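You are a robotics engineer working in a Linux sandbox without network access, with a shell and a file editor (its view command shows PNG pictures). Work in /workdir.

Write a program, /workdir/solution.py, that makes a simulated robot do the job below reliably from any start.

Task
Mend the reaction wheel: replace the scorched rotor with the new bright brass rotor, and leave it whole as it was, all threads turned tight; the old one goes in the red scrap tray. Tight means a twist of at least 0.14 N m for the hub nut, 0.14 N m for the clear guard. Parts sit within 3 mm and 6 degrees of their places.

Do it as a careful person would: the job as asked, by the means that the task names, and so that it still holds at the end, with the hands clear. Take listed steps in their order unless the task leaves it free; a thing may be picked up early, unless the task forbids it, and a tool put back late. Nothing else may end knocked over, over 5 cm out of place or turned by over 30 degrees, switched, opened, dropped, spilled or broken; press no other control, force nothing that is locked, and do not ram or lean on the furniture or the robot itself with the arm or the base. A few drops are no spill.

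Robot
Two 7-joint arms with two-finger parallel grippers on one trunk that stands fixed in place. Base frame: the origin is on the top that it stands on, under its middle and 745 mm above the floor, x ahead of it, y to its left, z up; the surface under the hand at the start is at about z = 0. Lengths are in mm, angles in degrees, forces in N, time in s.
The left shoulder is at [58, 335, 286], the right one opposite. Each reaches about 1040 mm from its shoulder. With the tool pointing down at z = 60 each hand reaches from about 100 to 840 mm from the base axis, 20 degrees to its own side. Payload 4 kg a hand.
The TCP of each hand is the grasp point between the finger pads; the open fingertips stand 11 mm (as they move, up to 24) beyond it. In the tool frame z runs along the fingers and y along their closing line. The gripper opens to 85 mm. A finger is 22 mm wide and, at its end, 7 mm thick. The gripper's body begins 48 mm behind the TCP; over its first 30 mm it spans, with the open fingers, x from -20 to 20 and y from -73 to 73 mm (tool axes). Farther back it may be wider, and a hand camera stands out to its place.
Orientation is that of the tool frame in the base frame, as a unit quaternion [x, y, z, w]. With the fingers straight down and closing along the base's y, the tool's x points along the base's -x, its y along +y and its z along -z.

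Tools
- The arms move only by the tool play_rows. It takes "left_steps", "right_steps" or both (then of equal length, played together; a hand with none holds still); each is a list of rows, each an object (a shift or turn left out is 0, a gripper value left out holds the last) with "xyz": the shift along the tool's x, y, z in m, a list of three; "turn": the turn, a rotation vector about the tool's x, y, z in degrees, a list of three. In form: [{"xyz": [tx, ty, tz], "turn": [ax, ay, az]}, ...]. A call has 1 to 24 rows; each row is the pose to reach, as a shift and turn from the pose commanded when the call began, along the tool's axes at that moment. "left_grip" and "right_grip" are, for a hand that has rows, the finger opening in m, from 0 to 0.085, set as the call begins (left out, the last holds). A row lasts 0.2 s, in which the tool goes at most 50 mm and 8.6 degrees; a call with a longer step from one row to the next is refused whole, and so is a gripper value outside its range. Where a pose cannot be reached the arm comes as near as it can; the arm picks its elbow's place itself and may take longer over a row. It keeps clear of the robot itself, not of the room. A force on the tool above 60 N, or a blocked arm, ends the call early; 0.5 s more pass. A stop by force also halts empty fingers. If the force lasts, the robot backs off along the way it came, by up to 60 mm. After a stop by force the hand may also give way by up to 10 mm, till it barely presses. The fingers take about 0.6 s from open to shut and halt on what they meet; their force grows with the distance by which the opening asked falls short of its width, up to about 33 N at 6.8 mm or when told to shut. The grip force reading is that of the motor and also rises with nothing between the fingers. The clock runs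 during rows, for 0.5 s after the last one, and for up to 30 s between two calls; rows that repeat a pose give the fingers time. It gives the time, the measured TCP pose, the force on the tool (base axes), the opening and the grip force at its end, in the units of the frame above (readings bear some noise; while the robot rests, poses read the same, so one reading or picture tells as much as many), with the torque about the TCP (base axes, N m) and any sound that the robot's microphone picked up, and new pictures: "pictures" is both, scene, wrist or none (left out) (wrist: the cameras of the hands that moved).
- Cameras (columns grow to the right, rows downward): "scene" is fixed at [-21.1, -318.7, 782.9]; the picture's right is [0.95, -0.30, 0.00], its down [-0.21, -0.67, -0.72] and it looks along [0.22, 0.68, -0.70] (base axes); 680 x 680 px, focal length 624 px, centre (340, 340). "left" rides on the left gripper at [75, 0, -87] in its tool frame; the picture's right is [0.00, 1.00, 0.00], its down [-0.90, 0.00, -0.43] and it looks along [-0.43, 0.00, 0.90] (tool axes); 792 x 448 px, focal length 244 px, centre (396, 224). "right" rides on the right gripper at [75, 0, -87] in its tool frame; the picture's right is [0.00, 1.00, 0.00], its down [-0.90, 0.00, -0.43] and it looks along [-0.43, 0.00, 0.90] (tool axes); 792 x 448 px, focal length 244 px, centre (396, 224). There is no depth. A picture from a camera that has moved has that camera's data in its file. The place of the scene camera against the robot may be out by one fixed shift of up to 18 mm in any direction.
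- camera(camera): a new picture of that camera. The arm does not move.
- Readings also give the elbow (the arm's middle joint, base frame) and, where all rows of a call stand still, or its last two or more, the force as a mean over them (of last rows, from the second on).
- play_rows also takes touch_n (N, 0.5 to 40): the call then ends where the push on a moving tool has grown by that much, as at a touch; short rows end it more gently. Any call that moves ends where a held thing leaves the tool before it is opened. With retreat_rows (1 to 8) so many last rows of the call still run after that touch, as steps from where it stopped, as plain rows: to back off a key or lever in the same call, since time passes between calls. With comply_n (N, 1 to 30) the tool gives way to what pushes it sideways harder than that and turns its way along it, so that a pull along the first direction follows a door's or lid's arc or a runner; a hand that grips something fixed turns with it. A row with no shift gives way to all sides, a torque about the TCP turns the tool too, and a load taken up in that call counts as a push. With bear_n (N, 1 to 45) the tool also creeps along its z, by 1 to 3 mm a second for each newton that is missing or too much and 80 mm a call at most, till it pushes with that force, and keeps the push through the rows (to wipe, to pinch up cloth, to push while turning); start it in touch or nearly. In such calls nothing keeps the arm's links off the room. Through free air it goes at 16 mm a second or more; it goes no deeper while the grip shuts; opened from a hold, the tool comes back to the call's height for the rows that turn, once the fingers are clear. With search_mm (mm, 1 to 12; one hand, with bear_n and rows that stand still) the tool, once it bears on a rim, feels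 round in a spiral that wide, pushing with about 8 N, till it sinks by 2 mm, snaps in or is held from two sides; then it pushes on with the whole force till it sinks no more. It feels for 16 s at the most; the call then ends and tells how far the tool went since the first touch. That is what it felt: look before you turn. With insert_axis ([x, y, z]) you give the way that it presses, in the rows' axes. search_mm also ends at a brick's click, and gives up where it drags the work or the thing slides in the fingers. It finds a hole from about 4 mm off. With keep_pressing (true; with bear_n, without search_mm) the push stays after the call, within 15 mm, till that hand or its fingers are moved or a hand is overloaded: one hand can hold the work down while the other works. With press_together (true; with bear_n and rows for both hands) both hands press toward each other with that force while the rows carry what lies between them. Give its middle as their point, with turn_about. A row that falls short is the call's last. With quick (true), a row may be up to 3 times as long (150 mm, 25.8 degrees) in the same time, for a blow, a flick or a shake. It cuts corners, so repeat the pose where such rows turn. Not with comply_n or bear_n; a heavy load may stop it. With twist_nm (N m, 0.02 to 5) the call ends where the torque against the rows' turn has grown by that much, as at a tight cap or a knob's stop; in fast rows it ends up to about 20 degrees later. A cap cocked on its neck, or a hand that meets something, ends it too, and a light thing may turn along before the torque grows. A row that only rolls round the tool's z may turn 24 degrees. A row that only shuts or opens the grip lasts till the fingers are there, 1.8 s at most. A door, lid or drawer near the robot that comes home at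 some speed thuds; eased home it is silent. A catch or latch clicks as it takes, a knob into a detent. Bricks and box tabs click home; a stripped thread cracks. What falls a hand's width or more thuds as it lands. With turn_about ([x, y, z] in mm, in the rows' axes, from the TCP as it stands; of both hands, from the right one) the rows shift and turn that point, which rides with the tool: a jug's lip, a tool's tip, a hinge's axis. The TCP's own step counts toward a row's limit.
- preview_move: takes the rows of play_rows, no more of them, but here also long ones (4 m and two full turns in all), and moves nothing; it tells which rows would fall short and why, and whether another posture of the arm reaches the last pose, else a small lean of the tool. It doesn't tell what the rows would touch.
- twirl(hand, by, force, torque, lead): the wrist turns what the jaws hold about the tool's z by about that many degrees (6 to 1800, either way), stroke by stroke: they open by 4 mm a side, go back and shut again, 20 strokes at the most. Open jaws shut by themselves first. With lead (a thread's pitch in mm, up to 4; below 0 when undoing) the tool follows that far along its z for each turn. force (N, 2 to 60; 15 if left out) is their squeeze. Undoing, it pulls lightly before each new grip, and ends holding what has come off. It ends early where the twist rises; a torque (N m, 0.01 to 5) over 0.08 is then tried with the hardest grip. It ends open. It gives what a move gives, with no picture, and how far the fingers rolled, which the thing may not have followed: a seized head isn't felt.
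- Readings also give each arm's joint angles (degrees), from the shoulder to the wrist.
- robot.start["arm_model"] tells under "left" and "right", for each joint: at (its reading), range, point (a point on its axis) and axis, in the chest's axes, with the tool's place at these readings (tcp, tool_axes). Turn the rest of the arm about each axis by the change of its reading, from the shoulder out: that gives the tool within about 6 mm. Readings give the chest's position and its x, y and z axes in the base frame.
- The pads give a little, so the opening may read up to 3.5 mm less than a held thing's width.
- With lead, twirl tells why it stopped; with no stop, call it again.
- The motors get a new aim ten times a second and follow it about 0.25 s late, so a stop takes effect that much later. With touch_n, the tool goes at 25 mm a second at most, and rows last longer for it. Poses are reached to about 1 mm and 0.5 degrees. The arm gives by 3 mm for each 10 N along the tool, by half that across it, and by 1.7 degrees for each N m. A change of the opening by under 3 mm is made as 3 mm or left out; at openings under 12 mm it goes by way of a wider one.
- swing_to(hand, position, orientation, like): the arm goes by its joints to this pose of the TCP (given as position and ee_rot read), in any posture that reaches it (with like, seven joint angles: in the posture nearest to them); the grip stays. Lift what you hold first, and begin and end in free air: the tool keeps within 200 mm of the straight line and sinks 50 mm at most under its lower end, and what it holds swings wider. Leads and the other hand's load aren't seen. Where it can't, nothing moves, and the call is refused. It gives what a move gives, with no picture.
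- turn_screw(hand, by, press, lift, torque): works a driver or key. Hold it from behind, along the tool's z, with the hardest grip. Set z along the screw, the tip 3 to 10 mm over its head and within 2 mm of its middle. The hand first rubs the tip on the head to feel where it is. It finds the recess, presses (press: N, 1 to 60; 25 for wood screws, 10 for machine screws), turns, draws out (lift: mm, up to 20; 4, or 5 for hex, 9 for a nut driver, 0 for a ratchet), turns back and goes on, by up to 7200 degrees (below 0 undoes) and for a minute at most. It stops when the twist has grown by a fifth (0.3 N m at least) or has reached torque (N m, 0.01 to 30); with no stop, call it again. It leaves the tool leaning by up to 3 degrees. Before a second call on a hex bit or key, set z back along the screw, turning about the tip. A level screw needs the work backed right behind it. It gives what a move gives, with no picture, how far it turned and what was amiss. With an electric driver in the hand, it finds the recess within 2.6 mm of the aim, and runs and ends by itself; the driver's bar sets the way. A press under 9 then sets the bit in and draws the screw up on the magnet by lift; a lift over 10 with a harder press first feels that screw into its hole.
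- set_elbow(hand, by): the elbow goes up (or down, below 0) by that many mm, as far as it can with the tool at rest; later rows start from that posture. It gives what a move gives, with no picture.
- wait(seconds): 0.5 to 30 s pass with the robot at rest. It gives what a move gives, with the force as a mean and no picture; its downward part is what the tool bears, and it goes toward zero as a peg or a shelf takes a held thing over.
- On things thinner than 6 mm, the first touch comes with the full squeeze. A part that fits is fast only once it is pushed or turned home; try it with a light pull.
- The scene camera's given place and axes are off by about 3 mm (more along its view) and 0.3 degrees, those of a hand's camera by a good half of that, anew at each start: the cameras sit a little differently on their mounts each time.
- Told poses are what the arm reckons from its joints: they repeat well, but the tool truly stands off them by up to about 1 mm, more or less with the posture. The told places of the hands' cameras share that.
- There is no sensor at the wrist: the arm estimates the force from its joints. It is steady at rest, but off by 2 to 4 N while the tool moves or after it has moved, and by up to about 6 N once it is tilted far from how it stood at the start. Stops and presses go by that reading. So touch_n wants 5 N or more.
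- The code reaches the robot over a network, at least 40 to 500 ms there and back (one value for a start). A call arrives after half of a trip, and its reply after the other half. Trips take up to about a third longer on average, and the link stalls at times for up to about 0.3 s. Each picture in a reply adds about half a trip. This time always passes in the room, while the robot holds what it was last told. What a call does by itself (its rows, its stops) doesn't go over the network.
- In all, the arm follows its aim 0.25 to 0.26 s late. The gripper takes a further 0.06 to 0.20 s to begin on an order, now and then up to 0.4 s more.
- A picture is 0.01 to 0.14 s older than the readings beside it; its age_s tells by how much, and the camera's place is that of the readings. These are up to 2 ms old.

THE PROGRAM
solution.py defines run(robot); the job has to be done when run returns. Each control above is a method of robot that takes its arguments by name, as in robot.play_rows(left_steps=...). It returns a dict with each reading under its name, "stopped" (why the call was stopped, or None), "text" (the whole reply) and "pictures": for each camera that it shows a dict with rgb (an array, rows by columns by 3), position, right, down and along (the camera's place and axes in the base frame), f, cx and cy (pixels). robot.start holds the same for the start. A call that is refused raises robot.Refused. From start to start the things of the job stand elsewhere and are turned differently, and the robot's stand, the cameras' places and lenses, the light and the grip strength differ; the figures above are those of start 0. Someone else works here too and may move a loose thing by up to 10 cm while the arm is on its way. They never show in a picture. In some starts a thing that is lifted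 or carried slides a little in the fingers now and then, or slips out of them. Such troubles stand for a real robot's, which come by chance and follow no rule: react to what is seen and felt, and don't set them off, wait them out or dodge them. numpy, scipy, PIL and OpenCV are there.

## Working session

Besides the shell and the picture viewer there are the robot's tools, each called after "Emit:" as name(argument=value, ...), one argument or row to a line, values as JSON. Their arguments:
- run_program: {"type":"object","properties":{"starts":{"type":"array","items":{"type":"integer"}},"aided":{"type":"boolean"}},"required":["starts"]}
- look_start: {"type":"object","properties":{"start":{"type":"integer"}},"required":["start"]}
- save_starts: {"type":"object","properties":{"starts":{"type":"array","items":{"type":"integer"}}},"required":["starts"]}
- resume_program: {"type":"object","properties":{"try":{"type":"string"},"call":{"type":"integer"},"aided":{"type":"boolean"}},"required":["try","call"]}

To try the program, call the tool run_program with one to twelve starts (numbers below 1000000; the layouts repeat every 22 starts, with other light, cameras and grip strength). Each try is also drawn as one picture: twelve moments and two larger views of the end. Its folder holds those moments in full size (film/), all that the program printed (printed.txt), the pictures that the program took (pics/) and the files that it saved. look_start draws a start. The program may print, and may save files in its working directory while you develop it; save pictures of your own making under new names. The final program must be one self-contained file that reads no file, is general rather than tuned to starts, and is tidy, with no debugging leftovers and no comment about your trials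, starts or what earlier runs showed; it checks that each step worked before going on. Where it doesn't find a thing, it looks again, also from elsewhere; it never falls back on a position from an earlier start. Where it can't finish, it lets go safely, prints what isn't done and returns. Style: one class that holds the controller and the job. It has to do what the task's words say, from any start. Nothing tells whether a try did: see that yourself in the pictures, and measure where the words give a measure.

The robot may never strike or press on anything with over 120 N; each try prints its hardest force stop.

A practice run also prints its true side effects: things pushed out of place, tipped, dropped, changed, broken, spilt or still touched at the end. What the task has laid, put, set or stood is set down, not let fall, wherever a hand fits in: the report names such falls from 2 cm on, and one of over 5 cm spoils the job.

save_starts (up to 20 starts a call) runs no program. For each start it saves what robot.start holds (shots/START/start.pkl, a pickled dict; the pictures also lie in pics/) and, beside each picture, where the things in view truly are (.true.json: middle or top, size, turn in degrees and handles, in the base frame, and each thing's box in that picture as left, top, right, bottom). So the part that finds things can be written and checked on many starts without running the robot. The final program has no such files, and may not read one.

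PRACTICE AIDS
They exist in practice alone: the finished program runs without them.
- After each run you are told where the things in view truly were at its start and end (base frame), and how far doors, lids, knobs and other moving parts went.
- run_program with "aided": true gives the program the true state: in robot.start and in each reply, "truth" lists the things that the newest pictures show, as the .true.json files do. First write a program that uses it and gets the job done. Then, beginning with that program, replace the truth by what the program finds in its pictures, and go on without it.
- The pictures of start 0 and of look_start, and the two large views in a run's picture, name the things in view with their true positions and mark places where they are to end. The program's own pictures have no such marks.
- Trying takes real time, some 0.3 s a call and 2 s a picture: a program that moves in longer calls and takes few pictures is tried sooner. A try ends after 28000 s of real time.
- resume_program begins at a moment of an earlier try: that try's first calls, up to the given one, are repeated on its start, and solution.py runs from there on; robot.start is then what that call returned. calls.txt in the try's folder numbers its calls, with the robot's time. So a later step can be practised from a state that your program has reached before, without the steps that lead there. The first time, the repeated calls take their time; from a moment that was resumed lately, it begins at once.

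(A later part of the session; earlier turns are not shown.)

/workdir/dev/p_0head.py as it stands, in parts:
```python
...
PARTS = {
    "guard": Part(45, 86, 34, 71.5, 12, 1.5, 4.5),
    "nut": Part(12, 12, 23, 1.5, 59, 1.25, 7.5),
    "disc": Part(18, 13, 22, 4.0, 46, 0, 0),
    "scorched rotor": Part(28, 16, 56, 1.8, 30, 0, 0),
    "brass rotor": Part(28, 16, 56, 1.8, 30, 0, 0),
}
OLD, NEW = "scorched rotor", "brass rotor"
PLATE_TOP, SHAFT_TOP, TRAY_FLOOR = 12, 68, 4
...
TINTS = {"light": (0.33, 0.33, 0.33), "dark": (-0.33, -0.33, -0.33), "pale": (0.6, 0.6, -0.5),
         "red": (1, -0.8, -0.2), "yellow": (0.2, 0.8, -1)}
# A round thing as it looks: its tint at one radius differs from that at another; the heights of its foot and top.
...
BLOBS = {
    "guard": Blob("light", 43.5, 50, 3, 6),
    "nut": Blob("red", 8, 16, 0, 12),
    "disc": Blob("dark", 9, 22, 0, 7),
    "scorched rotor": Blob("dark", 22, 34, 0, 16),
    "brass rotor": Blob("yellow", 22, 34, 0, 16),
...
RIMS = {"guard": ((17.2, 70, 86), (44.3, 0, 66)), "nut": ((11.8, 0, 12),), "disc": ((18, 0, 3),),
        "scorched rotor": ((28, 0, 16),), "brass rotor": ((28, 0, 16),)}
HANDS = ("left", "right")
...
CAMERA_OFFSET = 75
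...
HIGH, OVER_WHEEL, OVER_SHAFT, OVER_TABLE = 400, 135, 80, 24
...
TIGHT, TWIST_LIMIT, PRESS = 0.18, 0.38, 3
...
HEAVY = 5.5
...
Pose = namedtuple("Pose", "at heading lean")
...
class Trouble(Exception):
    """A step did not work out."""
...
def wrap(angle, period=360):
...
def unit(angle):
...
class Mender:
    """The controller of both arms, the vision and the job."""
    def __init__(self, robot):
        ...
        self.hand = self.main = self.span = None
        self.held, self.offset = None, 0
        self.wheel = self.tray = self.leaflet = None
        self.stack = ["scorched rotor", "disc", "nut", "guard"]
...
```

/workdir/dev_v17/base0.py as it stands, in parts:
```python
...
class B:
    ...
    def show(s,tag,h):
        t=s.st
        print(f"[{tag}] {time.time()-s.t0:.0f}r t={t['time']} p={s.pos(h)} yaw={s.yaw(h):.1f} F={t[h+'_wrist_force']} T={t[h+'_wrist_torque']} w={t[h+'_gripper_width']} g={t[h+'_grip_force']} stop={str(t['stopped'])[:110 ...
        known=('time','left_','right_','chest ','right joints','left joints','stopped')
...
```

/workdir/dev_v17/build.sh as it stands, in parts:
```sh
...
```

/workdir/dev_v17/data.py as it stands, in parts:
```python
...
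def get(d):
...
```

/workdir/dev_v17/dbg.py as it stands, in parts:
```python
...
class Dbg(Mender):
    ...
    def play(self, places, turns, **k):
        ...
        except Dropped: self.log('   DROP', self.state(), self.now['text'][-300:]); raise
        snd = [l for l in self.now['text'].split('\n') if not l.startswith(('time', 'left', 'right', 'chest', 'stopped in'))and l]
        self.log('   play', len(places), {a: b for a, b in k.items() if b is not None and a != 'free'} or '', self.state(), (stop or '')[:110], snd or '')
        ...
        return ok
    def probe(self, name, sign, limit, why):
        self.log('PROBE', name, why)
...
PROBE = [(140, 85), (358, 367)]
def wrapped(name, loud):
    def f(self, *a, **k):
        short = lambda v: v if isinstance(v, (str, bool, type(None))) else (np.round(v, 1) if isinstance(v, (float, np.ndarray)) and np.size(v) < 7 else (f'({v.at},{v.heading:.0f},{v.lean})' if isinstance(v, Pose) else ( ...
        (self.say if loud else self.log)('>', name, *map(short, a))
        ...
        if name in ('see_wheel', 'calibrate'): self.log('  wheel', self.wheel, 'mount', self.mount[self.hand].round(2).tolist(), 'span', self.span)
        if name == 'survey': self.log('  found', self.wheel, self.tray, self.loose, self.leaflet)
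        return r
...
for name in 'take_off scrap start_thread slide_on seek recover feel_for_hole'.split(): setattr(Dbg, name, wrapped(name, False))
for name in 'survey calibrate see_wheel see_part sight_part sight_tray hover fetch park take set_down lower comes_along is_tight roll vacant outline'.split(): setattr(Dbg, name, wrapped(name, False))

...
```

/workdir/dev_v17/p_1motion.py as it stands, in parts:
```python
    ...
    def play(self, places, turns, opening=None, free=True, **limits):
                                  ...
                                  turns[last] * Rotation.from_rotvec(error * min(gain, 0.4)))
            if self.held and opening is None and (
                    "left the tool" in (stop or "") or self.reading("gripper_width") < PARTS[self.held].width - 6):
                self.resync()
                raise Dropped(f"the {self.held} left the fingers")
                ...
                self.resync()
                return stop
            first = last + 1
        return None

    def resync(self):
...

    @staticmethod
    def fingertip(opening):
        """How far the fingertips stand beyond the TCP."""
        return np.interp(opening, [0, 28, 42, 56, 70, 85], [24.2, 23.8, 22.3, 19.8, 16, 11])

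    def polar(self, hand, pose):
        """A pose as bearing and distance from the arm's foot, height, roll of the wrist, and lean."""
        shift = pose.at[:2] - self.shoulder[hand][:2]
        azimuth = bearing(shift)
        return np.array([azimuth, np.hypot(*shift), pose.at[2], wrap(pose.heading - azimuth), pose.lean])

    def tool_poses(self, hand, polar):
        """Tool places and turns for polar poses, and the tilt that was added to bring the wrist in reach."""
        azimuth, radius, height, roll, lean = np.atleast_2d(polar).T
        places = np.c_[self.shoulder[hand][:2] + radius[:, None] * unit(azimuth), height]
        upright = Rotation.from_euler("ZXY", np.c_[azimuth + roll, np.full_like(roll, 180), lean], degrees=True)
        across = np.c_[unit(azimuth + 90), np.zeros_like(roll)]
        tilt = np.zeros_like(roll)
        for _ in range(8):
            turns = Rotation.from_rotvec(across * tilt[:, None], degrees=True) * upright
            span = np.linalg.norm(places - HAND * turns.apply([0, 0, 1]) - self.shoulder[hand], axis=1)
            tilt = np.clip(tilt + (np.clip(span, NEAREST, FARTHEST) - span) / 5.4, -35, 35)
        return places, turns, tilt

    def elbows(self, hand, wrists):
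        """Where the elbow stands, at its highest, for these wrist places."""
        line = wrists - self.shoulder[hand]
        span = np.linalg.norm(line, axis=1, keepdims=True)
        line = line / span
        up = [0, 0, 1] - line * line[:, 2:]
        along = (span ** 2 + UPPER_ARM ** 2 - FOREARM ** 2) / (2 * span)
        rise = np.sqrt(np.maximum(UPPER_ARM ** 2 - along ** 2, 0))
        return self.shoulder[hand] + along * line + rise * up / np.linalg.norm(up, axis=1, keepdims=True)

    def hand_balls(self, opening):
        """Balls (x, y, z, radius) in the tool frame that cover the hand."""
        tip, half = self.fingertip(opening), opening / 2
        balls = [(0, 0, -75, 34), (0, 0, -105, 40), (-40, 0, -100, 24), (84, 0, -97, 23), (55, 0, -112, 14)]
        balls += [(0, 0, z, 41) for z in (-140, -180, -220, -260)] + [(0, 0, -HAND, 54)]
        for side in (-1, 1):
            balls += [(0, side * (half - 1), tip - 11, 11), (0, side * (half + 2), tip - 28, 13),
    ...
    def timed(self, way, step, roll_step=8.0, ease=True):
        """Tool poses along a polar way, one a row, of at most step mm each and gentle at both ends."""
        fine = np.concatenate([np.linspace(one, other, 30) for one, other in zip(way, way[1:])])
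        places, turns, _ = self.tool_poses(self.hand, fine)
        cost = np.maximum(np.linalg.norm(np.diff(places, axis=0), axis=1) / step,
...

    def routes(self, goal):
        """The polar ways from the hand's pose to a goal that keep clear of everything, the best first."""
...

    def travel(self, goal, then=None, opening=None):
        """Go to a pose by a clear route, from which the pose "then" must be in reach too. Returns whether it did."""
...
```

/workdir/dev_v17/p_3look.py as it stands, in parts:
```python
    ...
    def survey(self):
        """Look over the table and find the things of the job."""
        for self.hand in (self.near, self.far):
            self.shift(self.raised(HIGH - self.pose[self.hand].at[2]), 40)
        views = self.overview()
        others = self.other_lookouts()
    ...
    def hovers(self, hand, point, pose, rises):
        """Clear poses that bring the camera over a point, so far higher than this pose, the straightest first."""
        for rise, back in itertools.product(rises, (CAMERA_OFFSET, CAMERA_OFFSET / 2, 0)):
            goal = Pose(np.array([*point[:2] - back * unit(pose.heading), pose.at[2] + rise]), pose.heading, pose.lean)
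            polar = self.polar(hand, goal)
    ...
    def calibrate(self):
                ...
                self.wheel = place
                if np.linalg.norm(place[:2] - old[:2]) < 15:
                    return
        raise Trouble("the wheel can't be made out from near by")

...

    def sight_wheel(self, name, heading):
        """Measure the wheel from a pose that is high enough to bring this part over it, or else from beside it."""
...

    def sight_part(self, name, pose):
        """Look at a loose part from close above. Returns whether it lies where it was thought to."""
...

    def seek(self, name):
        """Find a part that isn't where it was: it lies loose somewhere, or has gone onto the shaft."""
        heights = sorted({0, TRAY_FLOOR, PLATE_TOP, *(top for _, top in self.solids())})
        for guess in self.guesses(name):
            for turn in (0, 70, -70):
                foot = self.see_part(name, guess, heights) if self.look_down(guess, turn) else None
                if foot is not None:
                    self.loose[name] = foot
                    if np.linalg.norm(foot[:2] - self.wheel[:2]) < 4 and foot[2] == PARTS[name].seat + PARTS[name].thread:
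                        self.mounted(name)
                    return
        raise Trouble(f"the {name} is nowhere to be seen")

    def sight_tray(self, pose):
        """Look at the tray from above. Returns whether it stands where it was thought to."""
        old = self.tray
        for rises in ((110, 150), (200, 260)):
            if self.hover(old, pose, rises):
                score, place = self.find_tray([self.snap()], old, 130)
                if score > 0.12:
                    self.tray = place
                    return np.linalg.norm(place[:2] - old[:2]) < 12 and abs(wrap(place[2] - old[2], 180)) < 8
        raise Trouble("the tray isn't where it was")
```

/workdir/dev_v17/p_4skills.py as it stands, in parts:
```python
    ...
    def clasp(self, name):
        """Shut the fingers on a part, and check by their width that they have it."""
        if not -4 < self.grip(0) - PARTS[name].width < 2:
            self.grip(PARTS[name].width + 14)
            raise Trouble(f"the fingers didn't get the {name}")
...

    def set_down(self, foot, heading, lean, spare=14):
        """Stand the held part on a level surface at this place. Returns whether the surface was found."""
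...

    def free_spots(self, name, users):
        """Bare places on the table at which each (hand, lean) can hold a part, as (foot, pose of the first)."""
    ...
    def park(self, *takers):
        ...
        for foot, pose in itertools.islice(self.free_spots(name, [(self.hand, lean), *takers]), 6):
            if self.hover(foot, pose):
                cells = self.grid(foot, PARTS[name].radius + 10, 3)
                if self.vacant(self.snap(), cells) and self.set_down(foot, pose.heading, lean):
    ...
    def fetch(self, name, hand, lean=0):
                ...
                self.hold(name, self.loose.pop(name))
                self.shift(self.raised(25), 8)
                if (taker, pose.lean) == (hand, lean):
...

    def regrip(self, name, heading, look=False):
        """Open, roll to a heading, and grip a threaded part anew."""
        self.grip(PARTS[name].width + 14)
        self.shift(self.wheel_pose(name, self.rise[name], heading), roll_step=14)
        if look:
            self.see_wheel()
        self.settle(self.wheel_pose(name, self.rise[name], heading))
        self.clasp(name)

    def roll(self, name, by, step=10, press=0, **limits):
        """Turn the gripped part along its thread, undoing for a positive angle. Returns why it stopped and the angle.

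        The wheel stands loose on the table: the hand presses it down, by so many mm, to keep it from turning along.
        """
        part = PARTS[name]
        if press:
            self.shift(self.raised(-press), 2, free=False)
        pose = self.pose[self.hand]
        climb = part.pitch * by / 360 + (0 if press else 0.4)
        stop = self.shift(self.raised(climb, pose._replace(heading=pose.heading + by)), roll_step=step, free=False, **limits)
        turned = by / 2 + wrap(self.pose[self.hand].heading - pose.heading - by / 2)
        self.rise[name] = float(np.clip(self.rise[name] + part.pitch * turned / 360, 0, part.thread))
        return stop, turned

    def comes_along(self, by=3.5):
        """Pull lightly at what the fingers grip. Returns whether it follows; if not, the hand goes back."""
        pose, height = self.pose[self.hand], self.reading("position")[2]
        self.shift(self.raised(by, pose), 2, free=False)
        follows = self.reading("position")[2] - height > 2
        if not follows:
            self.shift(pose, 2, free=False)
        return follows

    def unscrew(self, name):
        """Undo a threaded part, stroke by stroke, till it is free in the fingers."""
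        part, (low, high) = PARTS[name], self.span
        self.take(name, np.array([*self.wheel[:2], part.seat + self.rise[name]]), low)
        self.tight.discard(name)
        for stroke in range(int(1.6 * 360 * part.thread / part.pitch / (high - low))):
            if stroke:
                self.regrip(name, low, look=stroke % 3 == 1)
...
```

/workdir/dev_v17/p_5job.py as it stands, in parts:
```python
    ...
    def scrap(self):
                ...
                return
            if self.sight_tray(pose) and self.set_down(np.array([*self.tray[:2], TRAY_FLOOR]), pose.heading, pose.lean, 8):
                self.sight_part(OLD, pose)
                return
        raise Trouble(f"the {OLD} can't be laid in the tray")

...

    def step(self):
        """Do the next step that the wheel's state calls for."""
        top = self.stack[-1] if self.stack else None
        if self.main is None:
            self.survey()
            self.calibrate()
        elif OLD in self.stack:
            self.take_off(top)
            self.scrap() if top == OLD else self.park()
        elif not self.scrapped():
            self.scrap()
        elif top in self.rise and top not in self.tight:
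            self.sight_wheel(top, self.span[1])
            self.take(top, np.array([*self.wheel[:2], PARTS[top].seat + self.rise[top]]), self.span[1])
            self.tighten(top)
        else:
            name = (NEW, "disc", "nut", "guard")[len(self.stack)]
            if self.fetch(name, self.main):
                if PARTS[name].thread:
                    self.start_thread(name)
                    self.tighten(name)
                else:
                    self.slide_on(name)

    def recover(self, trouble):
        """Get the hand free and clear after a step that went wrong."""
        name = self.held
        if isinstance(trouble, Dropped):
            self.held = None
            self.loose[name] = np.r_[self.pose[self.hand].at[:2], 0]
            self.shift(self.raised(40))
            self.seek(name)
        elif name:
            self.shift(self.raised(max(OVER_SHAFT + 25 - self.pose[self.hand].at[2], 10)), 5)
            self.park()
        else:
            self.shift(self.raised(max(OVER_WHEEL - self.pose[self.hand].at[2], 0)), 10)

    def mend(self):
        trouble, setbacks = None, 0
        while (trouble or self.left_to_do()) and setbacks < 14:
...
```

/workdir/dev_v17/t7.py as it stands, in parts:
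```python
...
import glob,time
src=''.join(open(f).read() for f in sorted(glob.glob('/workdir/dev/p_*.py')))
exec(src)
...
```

```bash
cd /workdir && cat > dev/ed.py <<'E'
H,M,V,L,K,J,D=('/workdir/dev/'+f for f in 'p_0head.py p_1motion.py p_2vision.py p_3look.py p_4skills.py p_5job.py dbg.py'.split())
def sub(f, a, b):
    s=open(f).read()
    if s.count(a)!=1: print('!!! FAILED sub', f, repr(a[:80]), s.count(a)); return
    open(f,'w').write(s.replace(a,b))
def cut(f, start, end, new):
    s=open(f).read()
    try: i=s.index(start); j=s.index(end, i) if end else len(s)
    except ValueError: print('!!! FAILED cut', f, start); return
    open(f,'w').write(s[:i]+new+s[j:])
E
cd dev && python3 - <<'E'
from ed import *
sub(H,'''        self.held, self.offset = None, 0
''','''        self.planned = False
        self.held, self.offset, self.idle_force = None, 0, 0
''')
sub(M,'''            if self.held and opening is None and (
                    "left the tool" in (stop or "") or self.reading("gripper_width") < PARTS[self.held].width - 6):
''','''            if self.held and self.reading("gripper_width") < PARTS[self.held].width - 6:
''')
cut(M,'    def routes(self, goal):','    def travel(self','''    @staticmethod
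    def filled(way, count):
        """About so many polar poses along a way."""
        return np.concatenate([np.linspace(one, other, max(count // (len(way) - 1), 3)) for one, other in zip(way, way[1:])])

    def bare(self, places):
        """How far the bare table reaches around these places."""
        cells, room = self.table
        index = np.round((places - cells[0, 0, :2]) / (cells[1, 1, :2] - cells[0, 0, :2])).astype(int)
        return room[tuple(np.clip(index, 0, len(room) - 1).T)]

    def carrying_height(self):
        return self.grasp_pose(self.held, np.array([0, 0, OVER_TABLE]), 0, self.pose[self.hand].lean).at[2]

    def hugging(self, way):
        """A polar way, brought down to where the held part rides just clear of the table and of what stands on it."""
        fine, rises = self.filled(way, 48), np.r_[0:80:8, 96, 130, 180, 240]
        stacked = np.tile(fine, (len(rises), 1, 1))
        stacked[..., 2] = self.carrying_height() + rises[:, None]
        gaps, _ = self.clearance(self.hand, stacked.reshape(-1, 5), PARTS[self.held].width, self.held)
        places = self.tool_poses(self.hand, fine)[0][:, :2]
        costs = rises[:, None] + 2 * np.clip(11 - gaps.reshape(len(rises), -1), 0, None) ** 2
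        costs[rises < 16] += 40 * (self.bare(places) < 3)
        along = np.r_[0, np.cumsum(np.linalg.norm(np.diff(places, axis=0), axis=1))]
        fine[:, 2] = (stacked[costs.argmin(0), 0, 2] - 1.5 * abs(along[:, None] - along)).max(1)
        return [way[0], *fine, way[-1]]

    def routes(self, goal):
        """The polar ways from the hand's pose to a goal that keep clear of everything, the best first.

        A part is carried low, so that it doesn't fall far if it leaves the fingers.
        """
        start, end = self.polar(self.hand, self.pose[self.hand]), self.polar(self.hand, goal)
        floor = max(start[2], end[2])
        ways = [[start, end]] + ([self.hugging([start, end])] if self.held else [])
        for top in [floor] + [z for z in (floor + 40, floor + 90, 310, HIGH) if z > floor + 20]:
            rise, fall = (np.r_[pose[:2], top, pose[3:]] for pose in (start, end))
            ways.append([start, rise, fall, end])
            for bulge, (first, second) in itertools.product((0, -90, 90, -200), ((0.25, 0.75), (0.02, 0.5), (0.5, 0.98))):
                out, back = rise + first * (fall - rise), rise + second * (fall - rise)
                out[3], back[3] = rise[3], fall[3]
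                for via in (out, back):
                    via[1] = np.clip(via[1] + bulge, 200, 700)
                ways.append([start, rise, out, back, fall, end])
                if self.held and top == floor:
                    ways.append(self.hugging([start, out, back, end]))
        opening = max(self.reading("gripper_width"), 20)
        ranked = []
        for way in ways:
            fine = self.filled(way, 120)
            gaps, tilt = self.clearance(self.hand, fine, opening, self.held)
            if gaps.min() < min(3, gaps[0] - 1, gaps[-1] - 1) or abs(tilt).max() > 30:
                continue
            places = self.tool_poses(self.hand, fine)[0]
            steps = np.linalg.norm(np.diff(places, axis=0), axis=1) + 0.6 * abs(np.diff(fine[:, 3]))
            costs = 1 + np.clip(25 - gaps, 0, 25) ** 2 / 40 + abs(tilt) / 15
            if self.held:
                costs += np.clip(fine[:, 2] - self.carrying_height(), 0, None) / 4
            ranked.append((steps @ costs[1:], len(ranked), way))
        return [way for _, _, way in sorted(ranked)]

''')
sub(M,'''        fine = np.concatenate([np.linspace(one, other, 30) for one, other in zip(way, way[1:])])
        places, turns, _ =''','''        fine = self.filled(way, 240)
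        places, turns, _ =''')
sub(M,'''< 0.6:
                break
        return stop
''','''< 0.6:
                return
''')

sub(L,'''        for self.hand in (self.near, self.far):
            self.shift(self.raised(HIGH - self.pose[self.hand].at[2]), 40)
''','''        for hand in (self.near, self.far):
            self.hand = hand
            self.shift(self.raised(HIGH - self.pose[hand].at[2]), 40)
''')
sub(L,'''        for rise, back in itertools.product(rises, (CAMERA_OFFSET, CAMERA_OFFSET / 2, 0)):
''','''        backs = CAMERA_OFFSET * np.array((1, 1.4, 0.5) if self.held else (1, 0.5, 0))
        for rise, back in itertools.product(rises, backs):
''')
sub(L,'''                if np.linalg.norm(place[:2] - old[:2]) < 15:
                    return
        raise Trouble("the wheel can't''','''                self.planned = np.linalg.norm(place[:2] - old[:2]) < 15
                if self.planned:
                    return
        raise Trouble("the wheel can't''')
cut(L,'    def sight_wheel(','    def sight_part(','''    def sight_wheel(self, height, heading):
        """Go over the wheel and measure it. If it was moved, the work on it has to be planned anew."""
        self.use(self.main)
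        old = self.wheel
        if not self.travel(Pose(np.array([*old[:2], height]), heading, 0), opening=None if self.held else 85):
            self.planned = False
            raise Trouble("there is no clear way to the wheel")
        if not self.see_wheel() or np.linalg.norm(self.wheel[:2] - old[:2]) > 15:
            self.planned = False
            raise Trouble("the wheel isn't where it was")

    def see_part(self, name, middle, heights):
        """The foot of a part that lies at one of these heights, in a new view from here, or None."""
        view, blob, feet = self.snap(), BLOBS[name], []
        for height in heights:
            found = self.blobs([view], blob._replace(foot=blob.foot + height, top=blob.top + height), middle, 140, count=3)
            feet += [np.r_[xy, height] for score, xy in found if score > 0.08 and self.support(xy) == height]
        others = [foot for other, foot in self.loose.items() if other != name]
        fits = [self.outline(view, rim, foot) for foot in feet for rim in RIMS[name]
                if all(np.linalg.norm(foot[:2] - other[:2]) > 15 for other in others)]
        foot, share = max(fits, key=lambda fit: fit[1], default=(None, 0))
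        return foot if share > 0.6 else None

''')
cut(L,'    def seek(',None,'''    def seek(self, name):
        """Find a part that isn't where it was: it lies loose somewhere, or has gone onto the shaft."""
        heights = sorted({0, TRAY_FLOOR, PLATE_TOP, *(top for _, top in self.solids())})
        by_shaft = np.linalg.norm(self.loose[name][:2] - self.wheel[:2]) < 30
        for guess in self.guesses(name):
            for turn in (0, 70, -70):
                foot = self.see_part(name, guess, heights) if self.look_down(guess, turn) else None
                if foot is not None and not (PARTS[name].thread and np.linalg.norm(foot[:2] - self.wheel[:2]) < 4):
                    self.loose[name] = foot
                    return
                if (by_shaft or foot is not None) and self.feel_on_shaft(name):
                    return
                by_shaft = False
        raise Trouble(f"the {name} is nowhere to be seen")

    def sight_tray(self, pose):
        """Look at the tray from above. Returns whether it stands where it was thought to."""
        old = self.tray
        for rises in ((40 if self.held else 80, 110), (150, 200, 260)):
            if self.hover(old, pose, rises):
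                score, place = self.find_tray([self.snap()], old, 130)
                if score > 0.12:
                    self.tray = place
                    return np.linalg.norm(place[:2] - old[:2]) < 12 and abs(wrap(place[2] - old[2], 180)) < 8
        raise Trouble("the tray isn't where it was")
''')

sub(K,'''        """Shut the fingers on a part, and check by their width that they have it."""
''','''        """Shut the fingers on a part, and check by their width that they have it."""
        self.idle_force = self.reading("wrist_force")[2]
''')
cut(K,'    def set_down(','    def free_spots(','''    def set_down(self, foot, heading, lean, rise=OVER_TABLE, spare=14):
        """Stand the held part on a level surface at this place. Returns whether the surface was found."""
        name = self.held
        pose = self.grasp_pose(name, foot, heading, lean)
        if not self.travel(self.raised(rise, pose), then=pose):
            return False
        self.settle(self.raised(20, pose))
        touch = self.lower(self.raised(-6, pose))
        if touch is None or touch > 6 + 10:
            self.shift(self.raised(rise + 10, pose))
            return False
        self.loose[name] = foot + [*(self.measured(self.hand)[0] - pose.at)[:2], 0]
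        self.draw_back(name, spare)
        return True

''')
sub(K,'            if self.hover(foot, pose):\n','            if self.hover(foot, pose, (OVER_TABLE, 50, 90, 160)):\n')
sub(K,'self.shift(self.raised(25), 8)','self.shift(self.raised(OVER_TABLE), 8)')
cut(K,'    def regrip(',None,'''    def regrip(self, name, heading, look=False):
        """Roll the open fingers to a heading, and grip a threaded part anew."""
        if look:
            self.see_wheel()
        self.settle(self.wheel_pose(name, self.rise[name], heading), roll_step=19)
        self.clasp(name)

    def roll(self, name, by, press=0, **limits):
        """Turn the gripped part along its thread, undoing for a positive angle. Returns why it stopped, or None.

        The wheel stands loose on the table: the hand presses it down, by so many mm, to keep it from turning along.
        """
        part = PARTS[name]
        pose = self.pose[self.hand] = self.raised(-press)
        goal = self.raised(part.pitch * by / 360 + (0 if press else 0.4), pose._replace(heading=pose.heading + by))
        stop = self.shift(goal, roll_step=11 if abs(by) > 40 else abs(by) / 7, free=False, **limits)
        turned = by / 2 + wrap(self.pose[self.hand].heading - pose.heading - by / 2)
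        self.rise[name] = float(np.clip(self.rise[name] + part.pitch * turned / 360, 0, part.thread))
        return stop

    def let_go(self, name):
        """Open the fingers. Returns the tightening twist that the part held against them."""
        twist = self.reading("wrist_torque")[2]
        self.grip(PARTS[name].width + 14)
        return twist - self.reading("wrist_torque")[2]

    def comes_along(self):
        """Pull lightly at what the fingers grip. Returns whether it follows without the wheel; if not, the hand goes back."""
        pose = self.raised(self.reading("position")[2] - self.pose[self.hand].at[2])
        loads = []
        for by in (3, 6):
            self.shift(self.raised(by, pose), 2, free=False)
            loads.append(self.idle_force - self.reading("wrist_force")[2])
            if self.reading("position")[2] < pose.at[2] + by - 1.5 or np.mean(loads) > HEAVY:
                self.shift(pose, 2, free=False)
                return False
        return True

    def unscrew(self, name):
        """Undo the gripped part, stroke by stroke, till it is free in the fingers."""
        part, (low, high) = PARTS[name], self.span
        self.tight.discard(name)
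        stiff = self.rise[name] < part.pitch
        for stroke in range(8 + int(360 * part.thread / part.pitch / (high - low))):
            if stroke:
                self.regrip(name, low, look=stroke % 3 == 1)
            before = self.rise[name]
            self.roll(name, *((38, PRESS) if stiff else (high - low, 0)))
            if self.rise[name] == part.thread and self.comes_along():
                return
            stiff = self.let_go(name) < -TIGHT / 1.5
            if stiff:
                self.rise[name] = before
        raise Trouble(f"the {name} doesn't come off")

    def start_thread(self, name):
        """Set the held part on its thread."""
        self.bring_over_shaft(name, self.span[1])
        touch = self.lower(self.wheel_pose(name, PARTS[name].thread - 7, self.span[1]))
        if touch is None or touch > 7 + 10:
            raise Trouble(f"the {name} didn't meet its thread")
        self.mounted(name)

    def tighten(self, name):
        """Turn the gripped part home: in long strokes along its thread, then in short ones till it holds the twist."""
        part, (low, high) = PARTS[name], self.span
        if self.rise[name] == part.thread:
            self.roll(name, low - high, PRESS / 2)
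            if self.comes_along():
                self.unmounted(name)
                raise Trouble(f"the {name} didn't catch its thread")
        self.let_go(name)
        for stroke in range(24 + int(360 * part.thread / part.pitch / (high - low))):
            by = np.clip((360 * self.rise[name] / part.pitch - 40) // 30 * 30, 23, high - low)
            heading = self.pose[self.hand].heading
            self.regrip(name, heading if heading - by - 6 > low else high, look=stroke % 3 == 0)
            if self.roll(name, -by, PRESS, twist_nm=TWIST_LIMIT):
                self.roll(name, -6, PRESS)
            if self.let_go(name) > TIGHT:
                break
        else:
            raise Trouble(f"the {name} doesn't get tight")
        if self.rise[name] > 1.2 * part.pitch:
            self.take_off(name)
            raise Trouble(f"the {name} jammed on its thread")
        self.tight.add(name)
        self.rise[name] = 0.0
        self.draw_back(name)

    # ---------------------------------------------------------------- the shaft

    def mounted(self, name):
        """Note that a part is now on the wheel; a threaded one stands at the start of its thread."""
        self.held = None
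        self.loose.pop(name, None)
        self.stack.append(name)
        if PARTS[name].thread:
            self.rise[name] = PARTS[name].thread

    def unmounted(self, name):
        """Note that the topmost part of the wheel is now free in the fingers."""
        self.stack.remove(name)
        self.hold(name, np.array([*self.wheel[:2], 0]))

    def take_mounted(self, name, heading):
        """Grip the topmost part of the wheel."""
        self.sight_wheel(OVER_WHEEL, heading)
        self.take(name, np.array([*self.wheel[:2], PARTS[name].seat + self.rise.get(name, 0)]), heading)

    def feel_on_shaft(self, name):
        """Grip where a lost part would sit on the wheel. Returns whether it is there."""
        last = self.loose[name]
        self.mounted(name)
        try:
            self.take_mounted(name, np.mean(self.span))
        except Trouble:
            self.stack.remove(name)
            self.loose[name] = last
        self.draw_back(name)
        return name in self.stack

    def square_to_plate(self, heading):
        """The working heading near this one at which two of the plate's screws lie in front of the camera."""
        low, high = self.span
        heading = min(max(heading, low + 44), high - 44)
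        return float(np.clip(heading + wrap(self.wheel[2] - heading, 90), low, high))

    def bring_over_shaft(self, name, heading):
        """Bring the held part onto the wheel's axis, a little over the start of its thread or the shaft's end."""
        part = PARTS[name]
        self.sight_wheel(self.wheel_pose(name, OVER_SHAFT - part.seat, heading).at[2], self.square_to_plate(heading))
        self.settle(self.wheel_pose(name, part.thread + 13 if part.thread else OVER_SHAFT - part.seat, heading), 10)

    def feel_for_hole(self):
        """Bear on the shaft's end and feel round till the held part slips over it."""
        at, turn = self.aim[self.hand]
        self.play(np.array([at, at]), Rotation.concatenate([turn, turn]), free=False, bear_n=10, search_mm=3)
        self.aim[self.hand] = self.measured(self.hand)
        self.resync()

    def slide_on(self, name):
        """Put the held part on the shaft, and let it down to its seat."""
        heading = self.square_to_plate(np.mean(self.span))
        self.bring_over_shaft(name, heading)
        seated = self.wheel_pose(name, 0, heading)
        self.lower(self.raised(-7, seated))
        if self.reading("position")[2] > seated.at[2] + 10:
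            self.feel_for_hole()
        if not -6 < self.reading("position")[2] - seated.at[2] < 10:
            raise Trouble(f"the {name} doesn't go on the shaft")
        self.mounted(name)
        self.draw_back(name)

    def lift_off(self, name):
        """Draw the held part up till it is clear of the shaft."""
        rise = self.wheel_pose(name, OVER_SHAFT - PARTS[name].seat, 0).at[2] - self.pose[self.hand].at[2]
        self.shift(self.raised(max(rise, 0)), max(rise / 12, 2.5), free=False)

    def take_off(self, name):
        """Take the topmost part off the wheel."""
        self.take_mounted(name, self.span[0] if PARTS[name].thread else np.mean(self.span))
        if PARTS[name].thread:
            self.unscrew(name)
        self.unmounted(name)
        self.lift_off(name)
''')

sub(J,'''            if self.sight_tray(pose) and self.set_down(np.array([*self.tray[:2], TRAY_FLOOR]), pose.heading, pose.lean, 8):
                self.sight_part(OLD, pose)
                return
''','''            if self.sight_tray(pose) and self.set_down(np.array([*self.tray[:2], TRAY_FLOOR]), pose.heading, pose.lean, 36, 8):
                self.sight_tray(pose)
                self.sight_part(OLD, pose)
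                return
''')
cut(J,'    def step(self):',None,'''    def step(self):
        """Do the next step that the wheel's state calls for."""
        top = self.stack[-1] if self.stack else None
        if self.table is None:
            self.survey()
        elif not self.planned:
            self.calibrate()
        elif top == OLD:
            self.take_off(top)
            self.scrap()
        elif OLD in self.stack:
            self.take_off(top)
            self.park()
        elif not self.scrapped():
            self.scrap()
        elif top in self.rise and top not in self.tight:
            self.take_mounted(top, self.span[1])
            self.tighten(top)
        else:
            self.mount_next()

    def mount_next(self):
        """Fetch the part that comes next on the wheel, and fit it."""
        name = (NEW, "disc", "nut", "guard")[len(self.stack)]
        if not self.fetch(name, self.main):
            return
        if PARTS[name].thread:
            self.start_thread(name)
            self.tighten(name)
        else:
            self.slide_on(name)

    def recover(self, trouble):
        """Get the hand free and clear after a step that went wrong."""
        name, at = self.held, self.pose[self.hand].at
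        if isinstance(trouble, Dropped):
            self.held = None
            self.loose[name] = np.r_[at[:2], 0]
            self.shift(self.raised(40))
            self.seek(name)
        elif name:
            if np.linalg.norm(at[:2] - self.wheel[:2]) < 20:
                self.lift_off(name)
            self.park()
        else:
            self.shift(self.raised(max(OVER_WHEEL - at[2], 0)), 10)

    def leave(self):
        """Let a part that is still held down onto whatever is under it, and take the hand away."""
        name, pose = self.held, self.pose[self.hand]
        if name:
            self.held = None
            self.lower(self.raised(self.grasp_pose(name, np.zeros(3), 0, pose.lean).at[2] - 5 - pose.at[2]))
            self.draw_back(name)
        try:
            self.rest()
        except (Trouble, self.robot.Refused) as trouble:
            print("Setback:", trouble)

    def mend(self):
        """Work till nothing is left to do, or the setbacks are too many."""
        trouble, setbacks = None, 0
        while (trouble or self.left_to_do()) and setbacks < 14:
            try:
                if trouble:
                    self.recover(trouble)
                else:
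                    self.step()
                trouble = None
            except (Trouble, self.robot.Refused) as setback:
                print("Setback:", setback)
                trouble, setbacks = setback, setbacks + 1
        self.leave()
        print("Not done: " + "; ".join(self.left_to_do()) if self.left_to_do() else "The wheel is mended.")


def run(robot):
    Mender(robot).mend()
''')

cut(D,'    def probe(','def wrapped(','')
sub(D,"comes_along is_tight roll vacant outline","comes_along let_go roll vacant outline tighten feel_on_shaft find_tray")
sub(D,"(np.round(v, 1) if isinstance(v, (float","(np.round(v, 2 if np.size(v) == 1 else 1) if isinstance(v, (float")
sub(D,"        if name == 'survey':","        if name == 'let_go': self.log('  rise', {k: round(v * 360 / PARTS[k].pitch) for k, v in self.rise.items()})\n        if name == 'survey':")
sub(D,"('time', 'left', 'right', 'chest', 'stopped in')","('time', 'left', 'right', 'chest', 'stopped in', 'stops so far')")
E
cd ..; sh dev/build.sh dev/dbg.py
cat > dev/t15.py <<'E'
from vs import *
import time,itertools
# scorched rotor finder on saved views, route profiles
for r in ('017_start17','017_start2','017_start16'):
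    for f in sorted(glob.glob(f'/workdir/runs/{r}/v*.pkl'))[6:]:
        m,v,p,T=loadv(f)
        t=T.get('scorched rotor')
        if not t or m.held=='scorched rotor' or t['centre'][2]>20 or np.linalg.norm(np.array(t['centre'][:2])-v.position[:2])>110: continue
        m.snap=lambda:v
        m.stack=[]
        print(r,f[-8:],t['centre'],v.position.round(),m.see_part('scorched rotor',np.array(t['centre'],float),[0,4,12]))
E
cd dev; python3 t15.py | head -30
```

```text
1404 solution.py
017_start17 v024.pkl [361.0, -146.0, 8.0] [ 360. -145.  169.] [ 361.58 -145.96    0.  ]
017_start17 v026.pkl [69.0, 133.0, 12.0] [ 97. 157. 173.] None
017_start17 v027.pkl [69.0, 133.0, 12.0] [ 69. 133. 238.] None
017_start17 v028.pkl [69.0, 133.0, 12.0] [ 69. 133. 238.] None
017_start17 v029.pkl [69.0, 133.0, 12.0] [ 68. 133. 238.] None
017_start17 v042.pkl [69.0, 133.0, 12.0] [ 79.  88. 229.] None
017_start17 v043.pkl [69.0, 133.0, 12.0] [ 76. 132. 237.] None
017_start17 v044.pkl [69.0, 133.0, 12.0] [ 77. 131. 236.] None
017_start2 v028.pkl [216.0, 115.0, 8.0] [234. 165. 157.] [218.29 118.42   0.  ]
017_start2 v030.pkl [205.0, -473.0, 12.0] [ 225. -493.  144.] None
017_start2 v031.pkl [205.0, -473.0, 12.0] [ 219. -486.  221.] None
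017_start2 v032.pkl [205.0, -473.0, 12.0] [ 207. -475.  238.] None
017_start2 v033.pkl [205.0, -473.0, 12.0] [ 208. -475.  238.] None
017_start16 v035.pkl [301.0, 606.0, 12.0] [301. 606. 173.] None
017_start16 v036.pkl [301.0, 606.0, 12.0] [302. 606. 237.] None
017_start16 v037.pkl [301.0, 606.0, 12.0] [301. 606. 236.] None
017_start16 v038.pkl [301.0, 606.0, 12.0] [302. 606. 237.] None
017_start16 v078.pkl [301.0, 606.0, 12.0] [307. 624. 236.] None
017_start16 v079.pkl [301.0, 606.0, 12.0] [306. 627. 237.] None
017_start16 v080.pkl [301.0, 606.0, 12.0] [306. 627. 237.] None
017_start16 v088.pkl [301.0, 606.0, 12.0] [308. 626. 237.] None
017_start16 v089.pkl [301.0, 606.0, 12.0] [307. 626. 237.] None
017_start16 v090.pkl [301.0, 606.0, 12.0] [306. 627. 237.] None
017_start16 v098.pkl [301.0, 606.0, 12.0] [307. 626. 237.] None
017_start16 v099.pkl [301.0, 606.0, 12.0] [306. 627. 237.] None
017_start16 v100.pkl [301.0, 606.0, 12.0] [307. 626. 237.] None
017_start16 v108.pkl [301.0, 606.0, 12.0] [307. 625. 237.] None
017_start16 v109.pkl [301.0, 606.0, 12.0] [307. 627. 237.] None
017_start16 v110.pkl [301.0, 606.0, 12.0] [306. 627. 237.] None
017_start16 v118.pkl [301.0, 606.0, 12.0] [306. 626. 236.] None
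```

```bash
cd /workdir/dev && python3 vs.py 2 017_start17:26 017_start2:30 017_start16:35 017_start2:28; cat > t16.py <<'E'
from vs import *
for r,k in (('017_start17',26),('017_start2',30),('017_start16',35),('017_start16',36),('017_start2',28)):
    m,v,p,T=loadv(f'/workdir/runs/{r}/v{k:03d}.pkl');c=np.array(T['scorched rotor']['centre'],float);h=c[2]-8
    for tint in ('dark','red'):
        b=BLOBS[OLD]._replace(foot=h,top=16+h,tint=tint)
        print(r,k,tint,[(round(float(s),2),(xy-c[:2]).round()) for s,xy in m.blobs([v],b,c,140,count=3)])
    print('  outline',m.outline(v,RIMS[OLD][0],np.r_[c[:2],h]),c)
    for rad,z in ((12,16),(22,16),(34,0),(40,0)):
        pts=np.float32(np.c_[c[:2]+rad*unit(np.arange(0,360,30)),np.full(12,h+z)])[None]
        print('  ',rad,np.nanmean(np.exp(m.sample(v,v.logs,pts))-12,axis=(0,1)).round())
E
python3 t16.py
```

```text
017_start17 26 dark [(0.15, array([-12.,   4.])), (0.07, array([ 36., -40.])), (0.06, array([32., 16.]))]
017_start17 26 red [(0.35, array([-36.,  36.])), (0.29, array([16., 48.])), (0.28, array([ 36., -36.]))]
  outline (array([ 68.44, 133.1 ,   4.  ]), np.float64(0.7916666666666666)) [ 69. 133.  12.]
   12 [76. 61. 57.]
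   22 [83. 66. 59.]
   34 [125.  43.  45.]
   40 [140.  42.  44.]
017_start2 30 dark [(0.16, array([-8., 44.])), (0.14, array([-76., 100.])), (0.11, array([-48., -28.]))]
017_start2 30 red [(0.43, array([-8., 48.])), (0.27, array([-40., -32.])), (0.03, array([-84., 104.]))]
  outline (array([ 206.16, -474.93,    4.  ]), np.float64(1.0)) [ 205. -473.   12.]
   12 [77. 63. 60.]
   22 [79. 64. 59.]
   34 [104.  34.  36.]
   40 [129.  41.  42.]
017_start16 35 dark [(0.15, array([-8., 16.])), (0.14, array([ 16., -48.])), (0.08, array([-40., -40.]))]
017_start16 35 red [(0.4, array([-12.,  52.])), (0.35, array([ 16., -48.])), (0.31, array([-36., -36.]))]
  outline (array([300.93, 606.28,   4.  ]), np.float64(0.9722222222222222)) [301. 606.  12.]
   12 [77. 66. 63.]
   22 [81. 68. 64.]
   34 [120.  39.  41.]
   40 [141.  45.  47.]
017_start16 36 dark [(0.14, array([-8., 16.])), (0.11, array([ 16., -48.])), (0.07, array([-36., -48.]))]
017_start16 36 red [(0.33, array([-12.,  52.])), (0.33, array([ 16., -48.])), (0.28, array([-36., -32.]))]
  outline (array([301.23, 606.27,   4.  ]), np.float64(0.9444444444444444)) [301. 606.  12.]
   12 [82. 69. 66.]
   22 [87. 73. 68.]
   34 [133.  42.  44.]
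   40 [149.  48.  51.]
017_start2 28 dark [(0.37, array([4., 4.])), (0.09, array([ -36., -128.])), (0.01, array([-16., -84.]))]
017_start2 28 red [(0.21, array([4., 4.])), (0.01, array([ -32., -140.])), (0.01, array([140., -60.]))]
  outline (array([218.29, 118.41,   0.  ]), np.float64(0.9444444444444444)) [216. 115.   8.]
   12 [77. 60. 59.]
   22 [79. 62. 59.]
   34 [ 96. 100. 116.]
   40 [106. 113. 131.]
```

View /workdir/tmp/s.png

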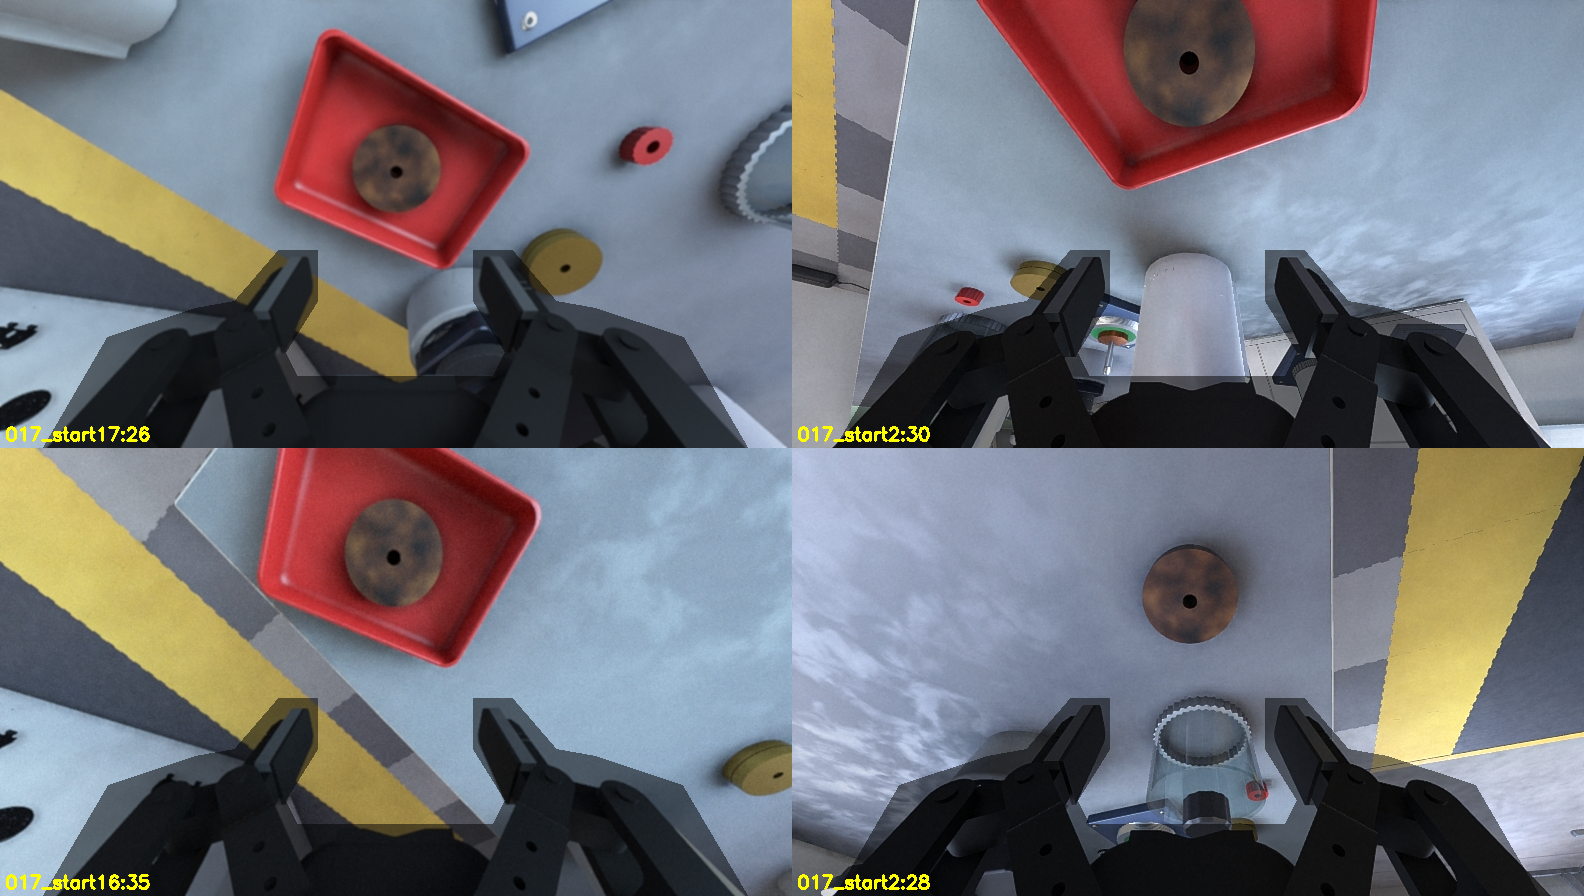

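```bash
cd /workdir/dev && python3 - <<'E'
from ed import *
sub(H,'"red": (1, -0.8, -0.2), "yellow"','"red": (1, -0.8, -0.2), "not red": (-1, 0.8, 0.2), "yellow"')
sub(L,'''            found = self.blobs([view], blob._replace(foot=blob.foot + height, top=blob.top + height), middle, 140, count=3)
''','''            tint = "not red" if height == TRAY_FLOOR else blob.tint
            found = self.blobs([view], blob._replace(tint=tint, foot=blob.foot + height, top=blob.top + height), middle, 140, 3)
''')
E
python3 t15.py | head -16
cat > t17.py <<'E'
from vs import *
import time,itertools
import matplotlib; matplotlib.use('Agg'); import matplotlib.pyplot as plt
fig,ax=plt.subplots(6,2,figsize=(14,18));k=0
for d in RUNS:
    n,P,T=get(d)
    if n%22 not in (16,17,2,5,1,10) or k>5: continue
    m=mender(n);m.wheel,m.tray,m.leaflet=T['wheel'],T['tray'],T['leaf'];m.loose={'brass rotor':np.r_[T['brass'],0]}
    vs=[view(m,P,key) for key in P if key.startswith(('up_','back_','rest'))]
    m.table=m.table_map(vs)
    rg={h:m.stroke_ranges(h) for h in HANDS};m.hand=m.main=max(HANDS,key=lambda h:rg[h][0][0] if rg[h] else -999);m.span=rg[m.hand][0][1:]
    cells,room=m.table;ax[k,0].imshow(room.T>3,origin='lower',extent=[cells[0,0,0],cells[-1,0,0],cells[0,0,1],cells[0,-1,1]],cmap='gray',vmin=-2)
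    for name in ('guard','nut','disc',OLD):
        m.stack.remove(name);m.held=name;m.now=dict(m.now,**{m.hand+'_gripper_width':PARTS[name].width})
        m.pose[m.hand]=m.wheel_pose(name,OVER_SHAFT-PARTS[name].seat,m.span[1])
        t=time.time()
        if name==OLD:
            g=m.grasps(m.hand,OLD,np.r_[m.tray[:2],4],spare=8)
            if not g: continue
            foot,pose=np.r_[m.tray[:2],4],g[0][1]._replace(lean=0);goal=next(m.hovers(m.hand,foot,pose,(40,110)),None)
        else:
            foot,pose=next(m.free_spots(name,[(m.hand,0)]));goal=next(m.hovers(m.hand,foot,pose,(24,50,90)))
        t1=time.time();way=m.routes(goal)[0];t2=time.time()
        pl,_=m.timed(way,24);z=pl[:,2]-m.carrying_height()+24
        print(n,name,m.hand,foot,'t',round(t1-t,2),round(t2-t1,2),len(way),z.round().astype(int).tolist())
        ax[k,0].plot(pl[:,0],pl[:,1],'.-');ax[k,0].plot(*foot[:2],'x');ax[k,1].plot(z,'.-');m.loose[name]=foot;m.held=None
    ax[k,0].set_xlim(-400,700);ax[k,0].set_ylim(-600,700);k+=1
plt.tight_layout();plt.savefig('/workdir/tmp/s.png',dpi=70)
E
python3 t17.py
```

```text
017_start17 v024.pkl [361.0, -146.0, 8.0] [ 360. -145.  169.] [ 361.58 -145.96    0.  ]
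017_start17 v026.pkl [69.0, 133.0, 12.0] [ 97. 157. 173.] [ 68.44 133.1    4.  ]
017_start17 v027.pkl [69.0, 133.0, 12.0] [ 69. 133. 238.] [ 67.79 133.92   4.  ]
017_start17 v028.pkl [69.0, 133.0, 12.0] [ 69. 133. 238.] [ 66.8  133.15   4.  ]
017_start17 v029.pkl [69.0, 133.0, 12.0] [ 68. 133. 238.] [ 68.84 133.64   4.  ]
017_start17 v042.pkl [69.0, 133.0, 12.0] [ 79.  88. 229.] [ 67.79 133.33   4.  ]
017_start17 v043.pkl [69.0, 133.0, 12.0] [ 76. 132. 237.] [ 68.16 133.28   4.  ]
017_start17 v044.pkl [69.0, 133.0, 12.0] [ 77. 131. 236.] [ 67.78 133.65   4.  ]
017_start2 v028.pkl [216.0, 115.0, 8.0] [234. 165. 157.] [218.29 118.42   0.  ]
017_start2 v030.pkl [205.0, -473.0, 12.0] [ 225. -493.  144.] [ 206.16 -474.93    4.  ]
017_start2 v031.pkl [205.0, -473.0, 12.0] [ 219. -486.  221.] [ 206.23 -475.09    4.  ]
017_start2 v032.pkl [205.0, -473.0, 12.0] [ 207. -475.  238.] [ 207.96 -472.65    4.  ]
017_start2 v033.pkl [205.0, -473.0, 12.0] [ 208. -475.  238.] [ 203.55 -473.97    4.  ]
017_start16 v035.pkl [301.0, 606.0, 12.0] [301. 606. 173.] [300.93 606.28   4.  ]
017_start16 v036.pkl [301.0, 606.0, 12.0] [302. 606. 237.] [301.23 606.27   4.  ]
017_start16 v037.pkl [301.0, 606.0, 12.0] [301. 606. 236.] [301.42 605.95   4.  ]Traceback (most recent call last):
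  File "/workdir/dev/t17.py", line 3, in <module>
    import matplotlib; matplotlib.use('Agg'); import matplotlib.pyplot as plt
    ^^^^^^^^^^^^^^^^^
ModuleNotFoundError: No module named 'matplotlib'
```

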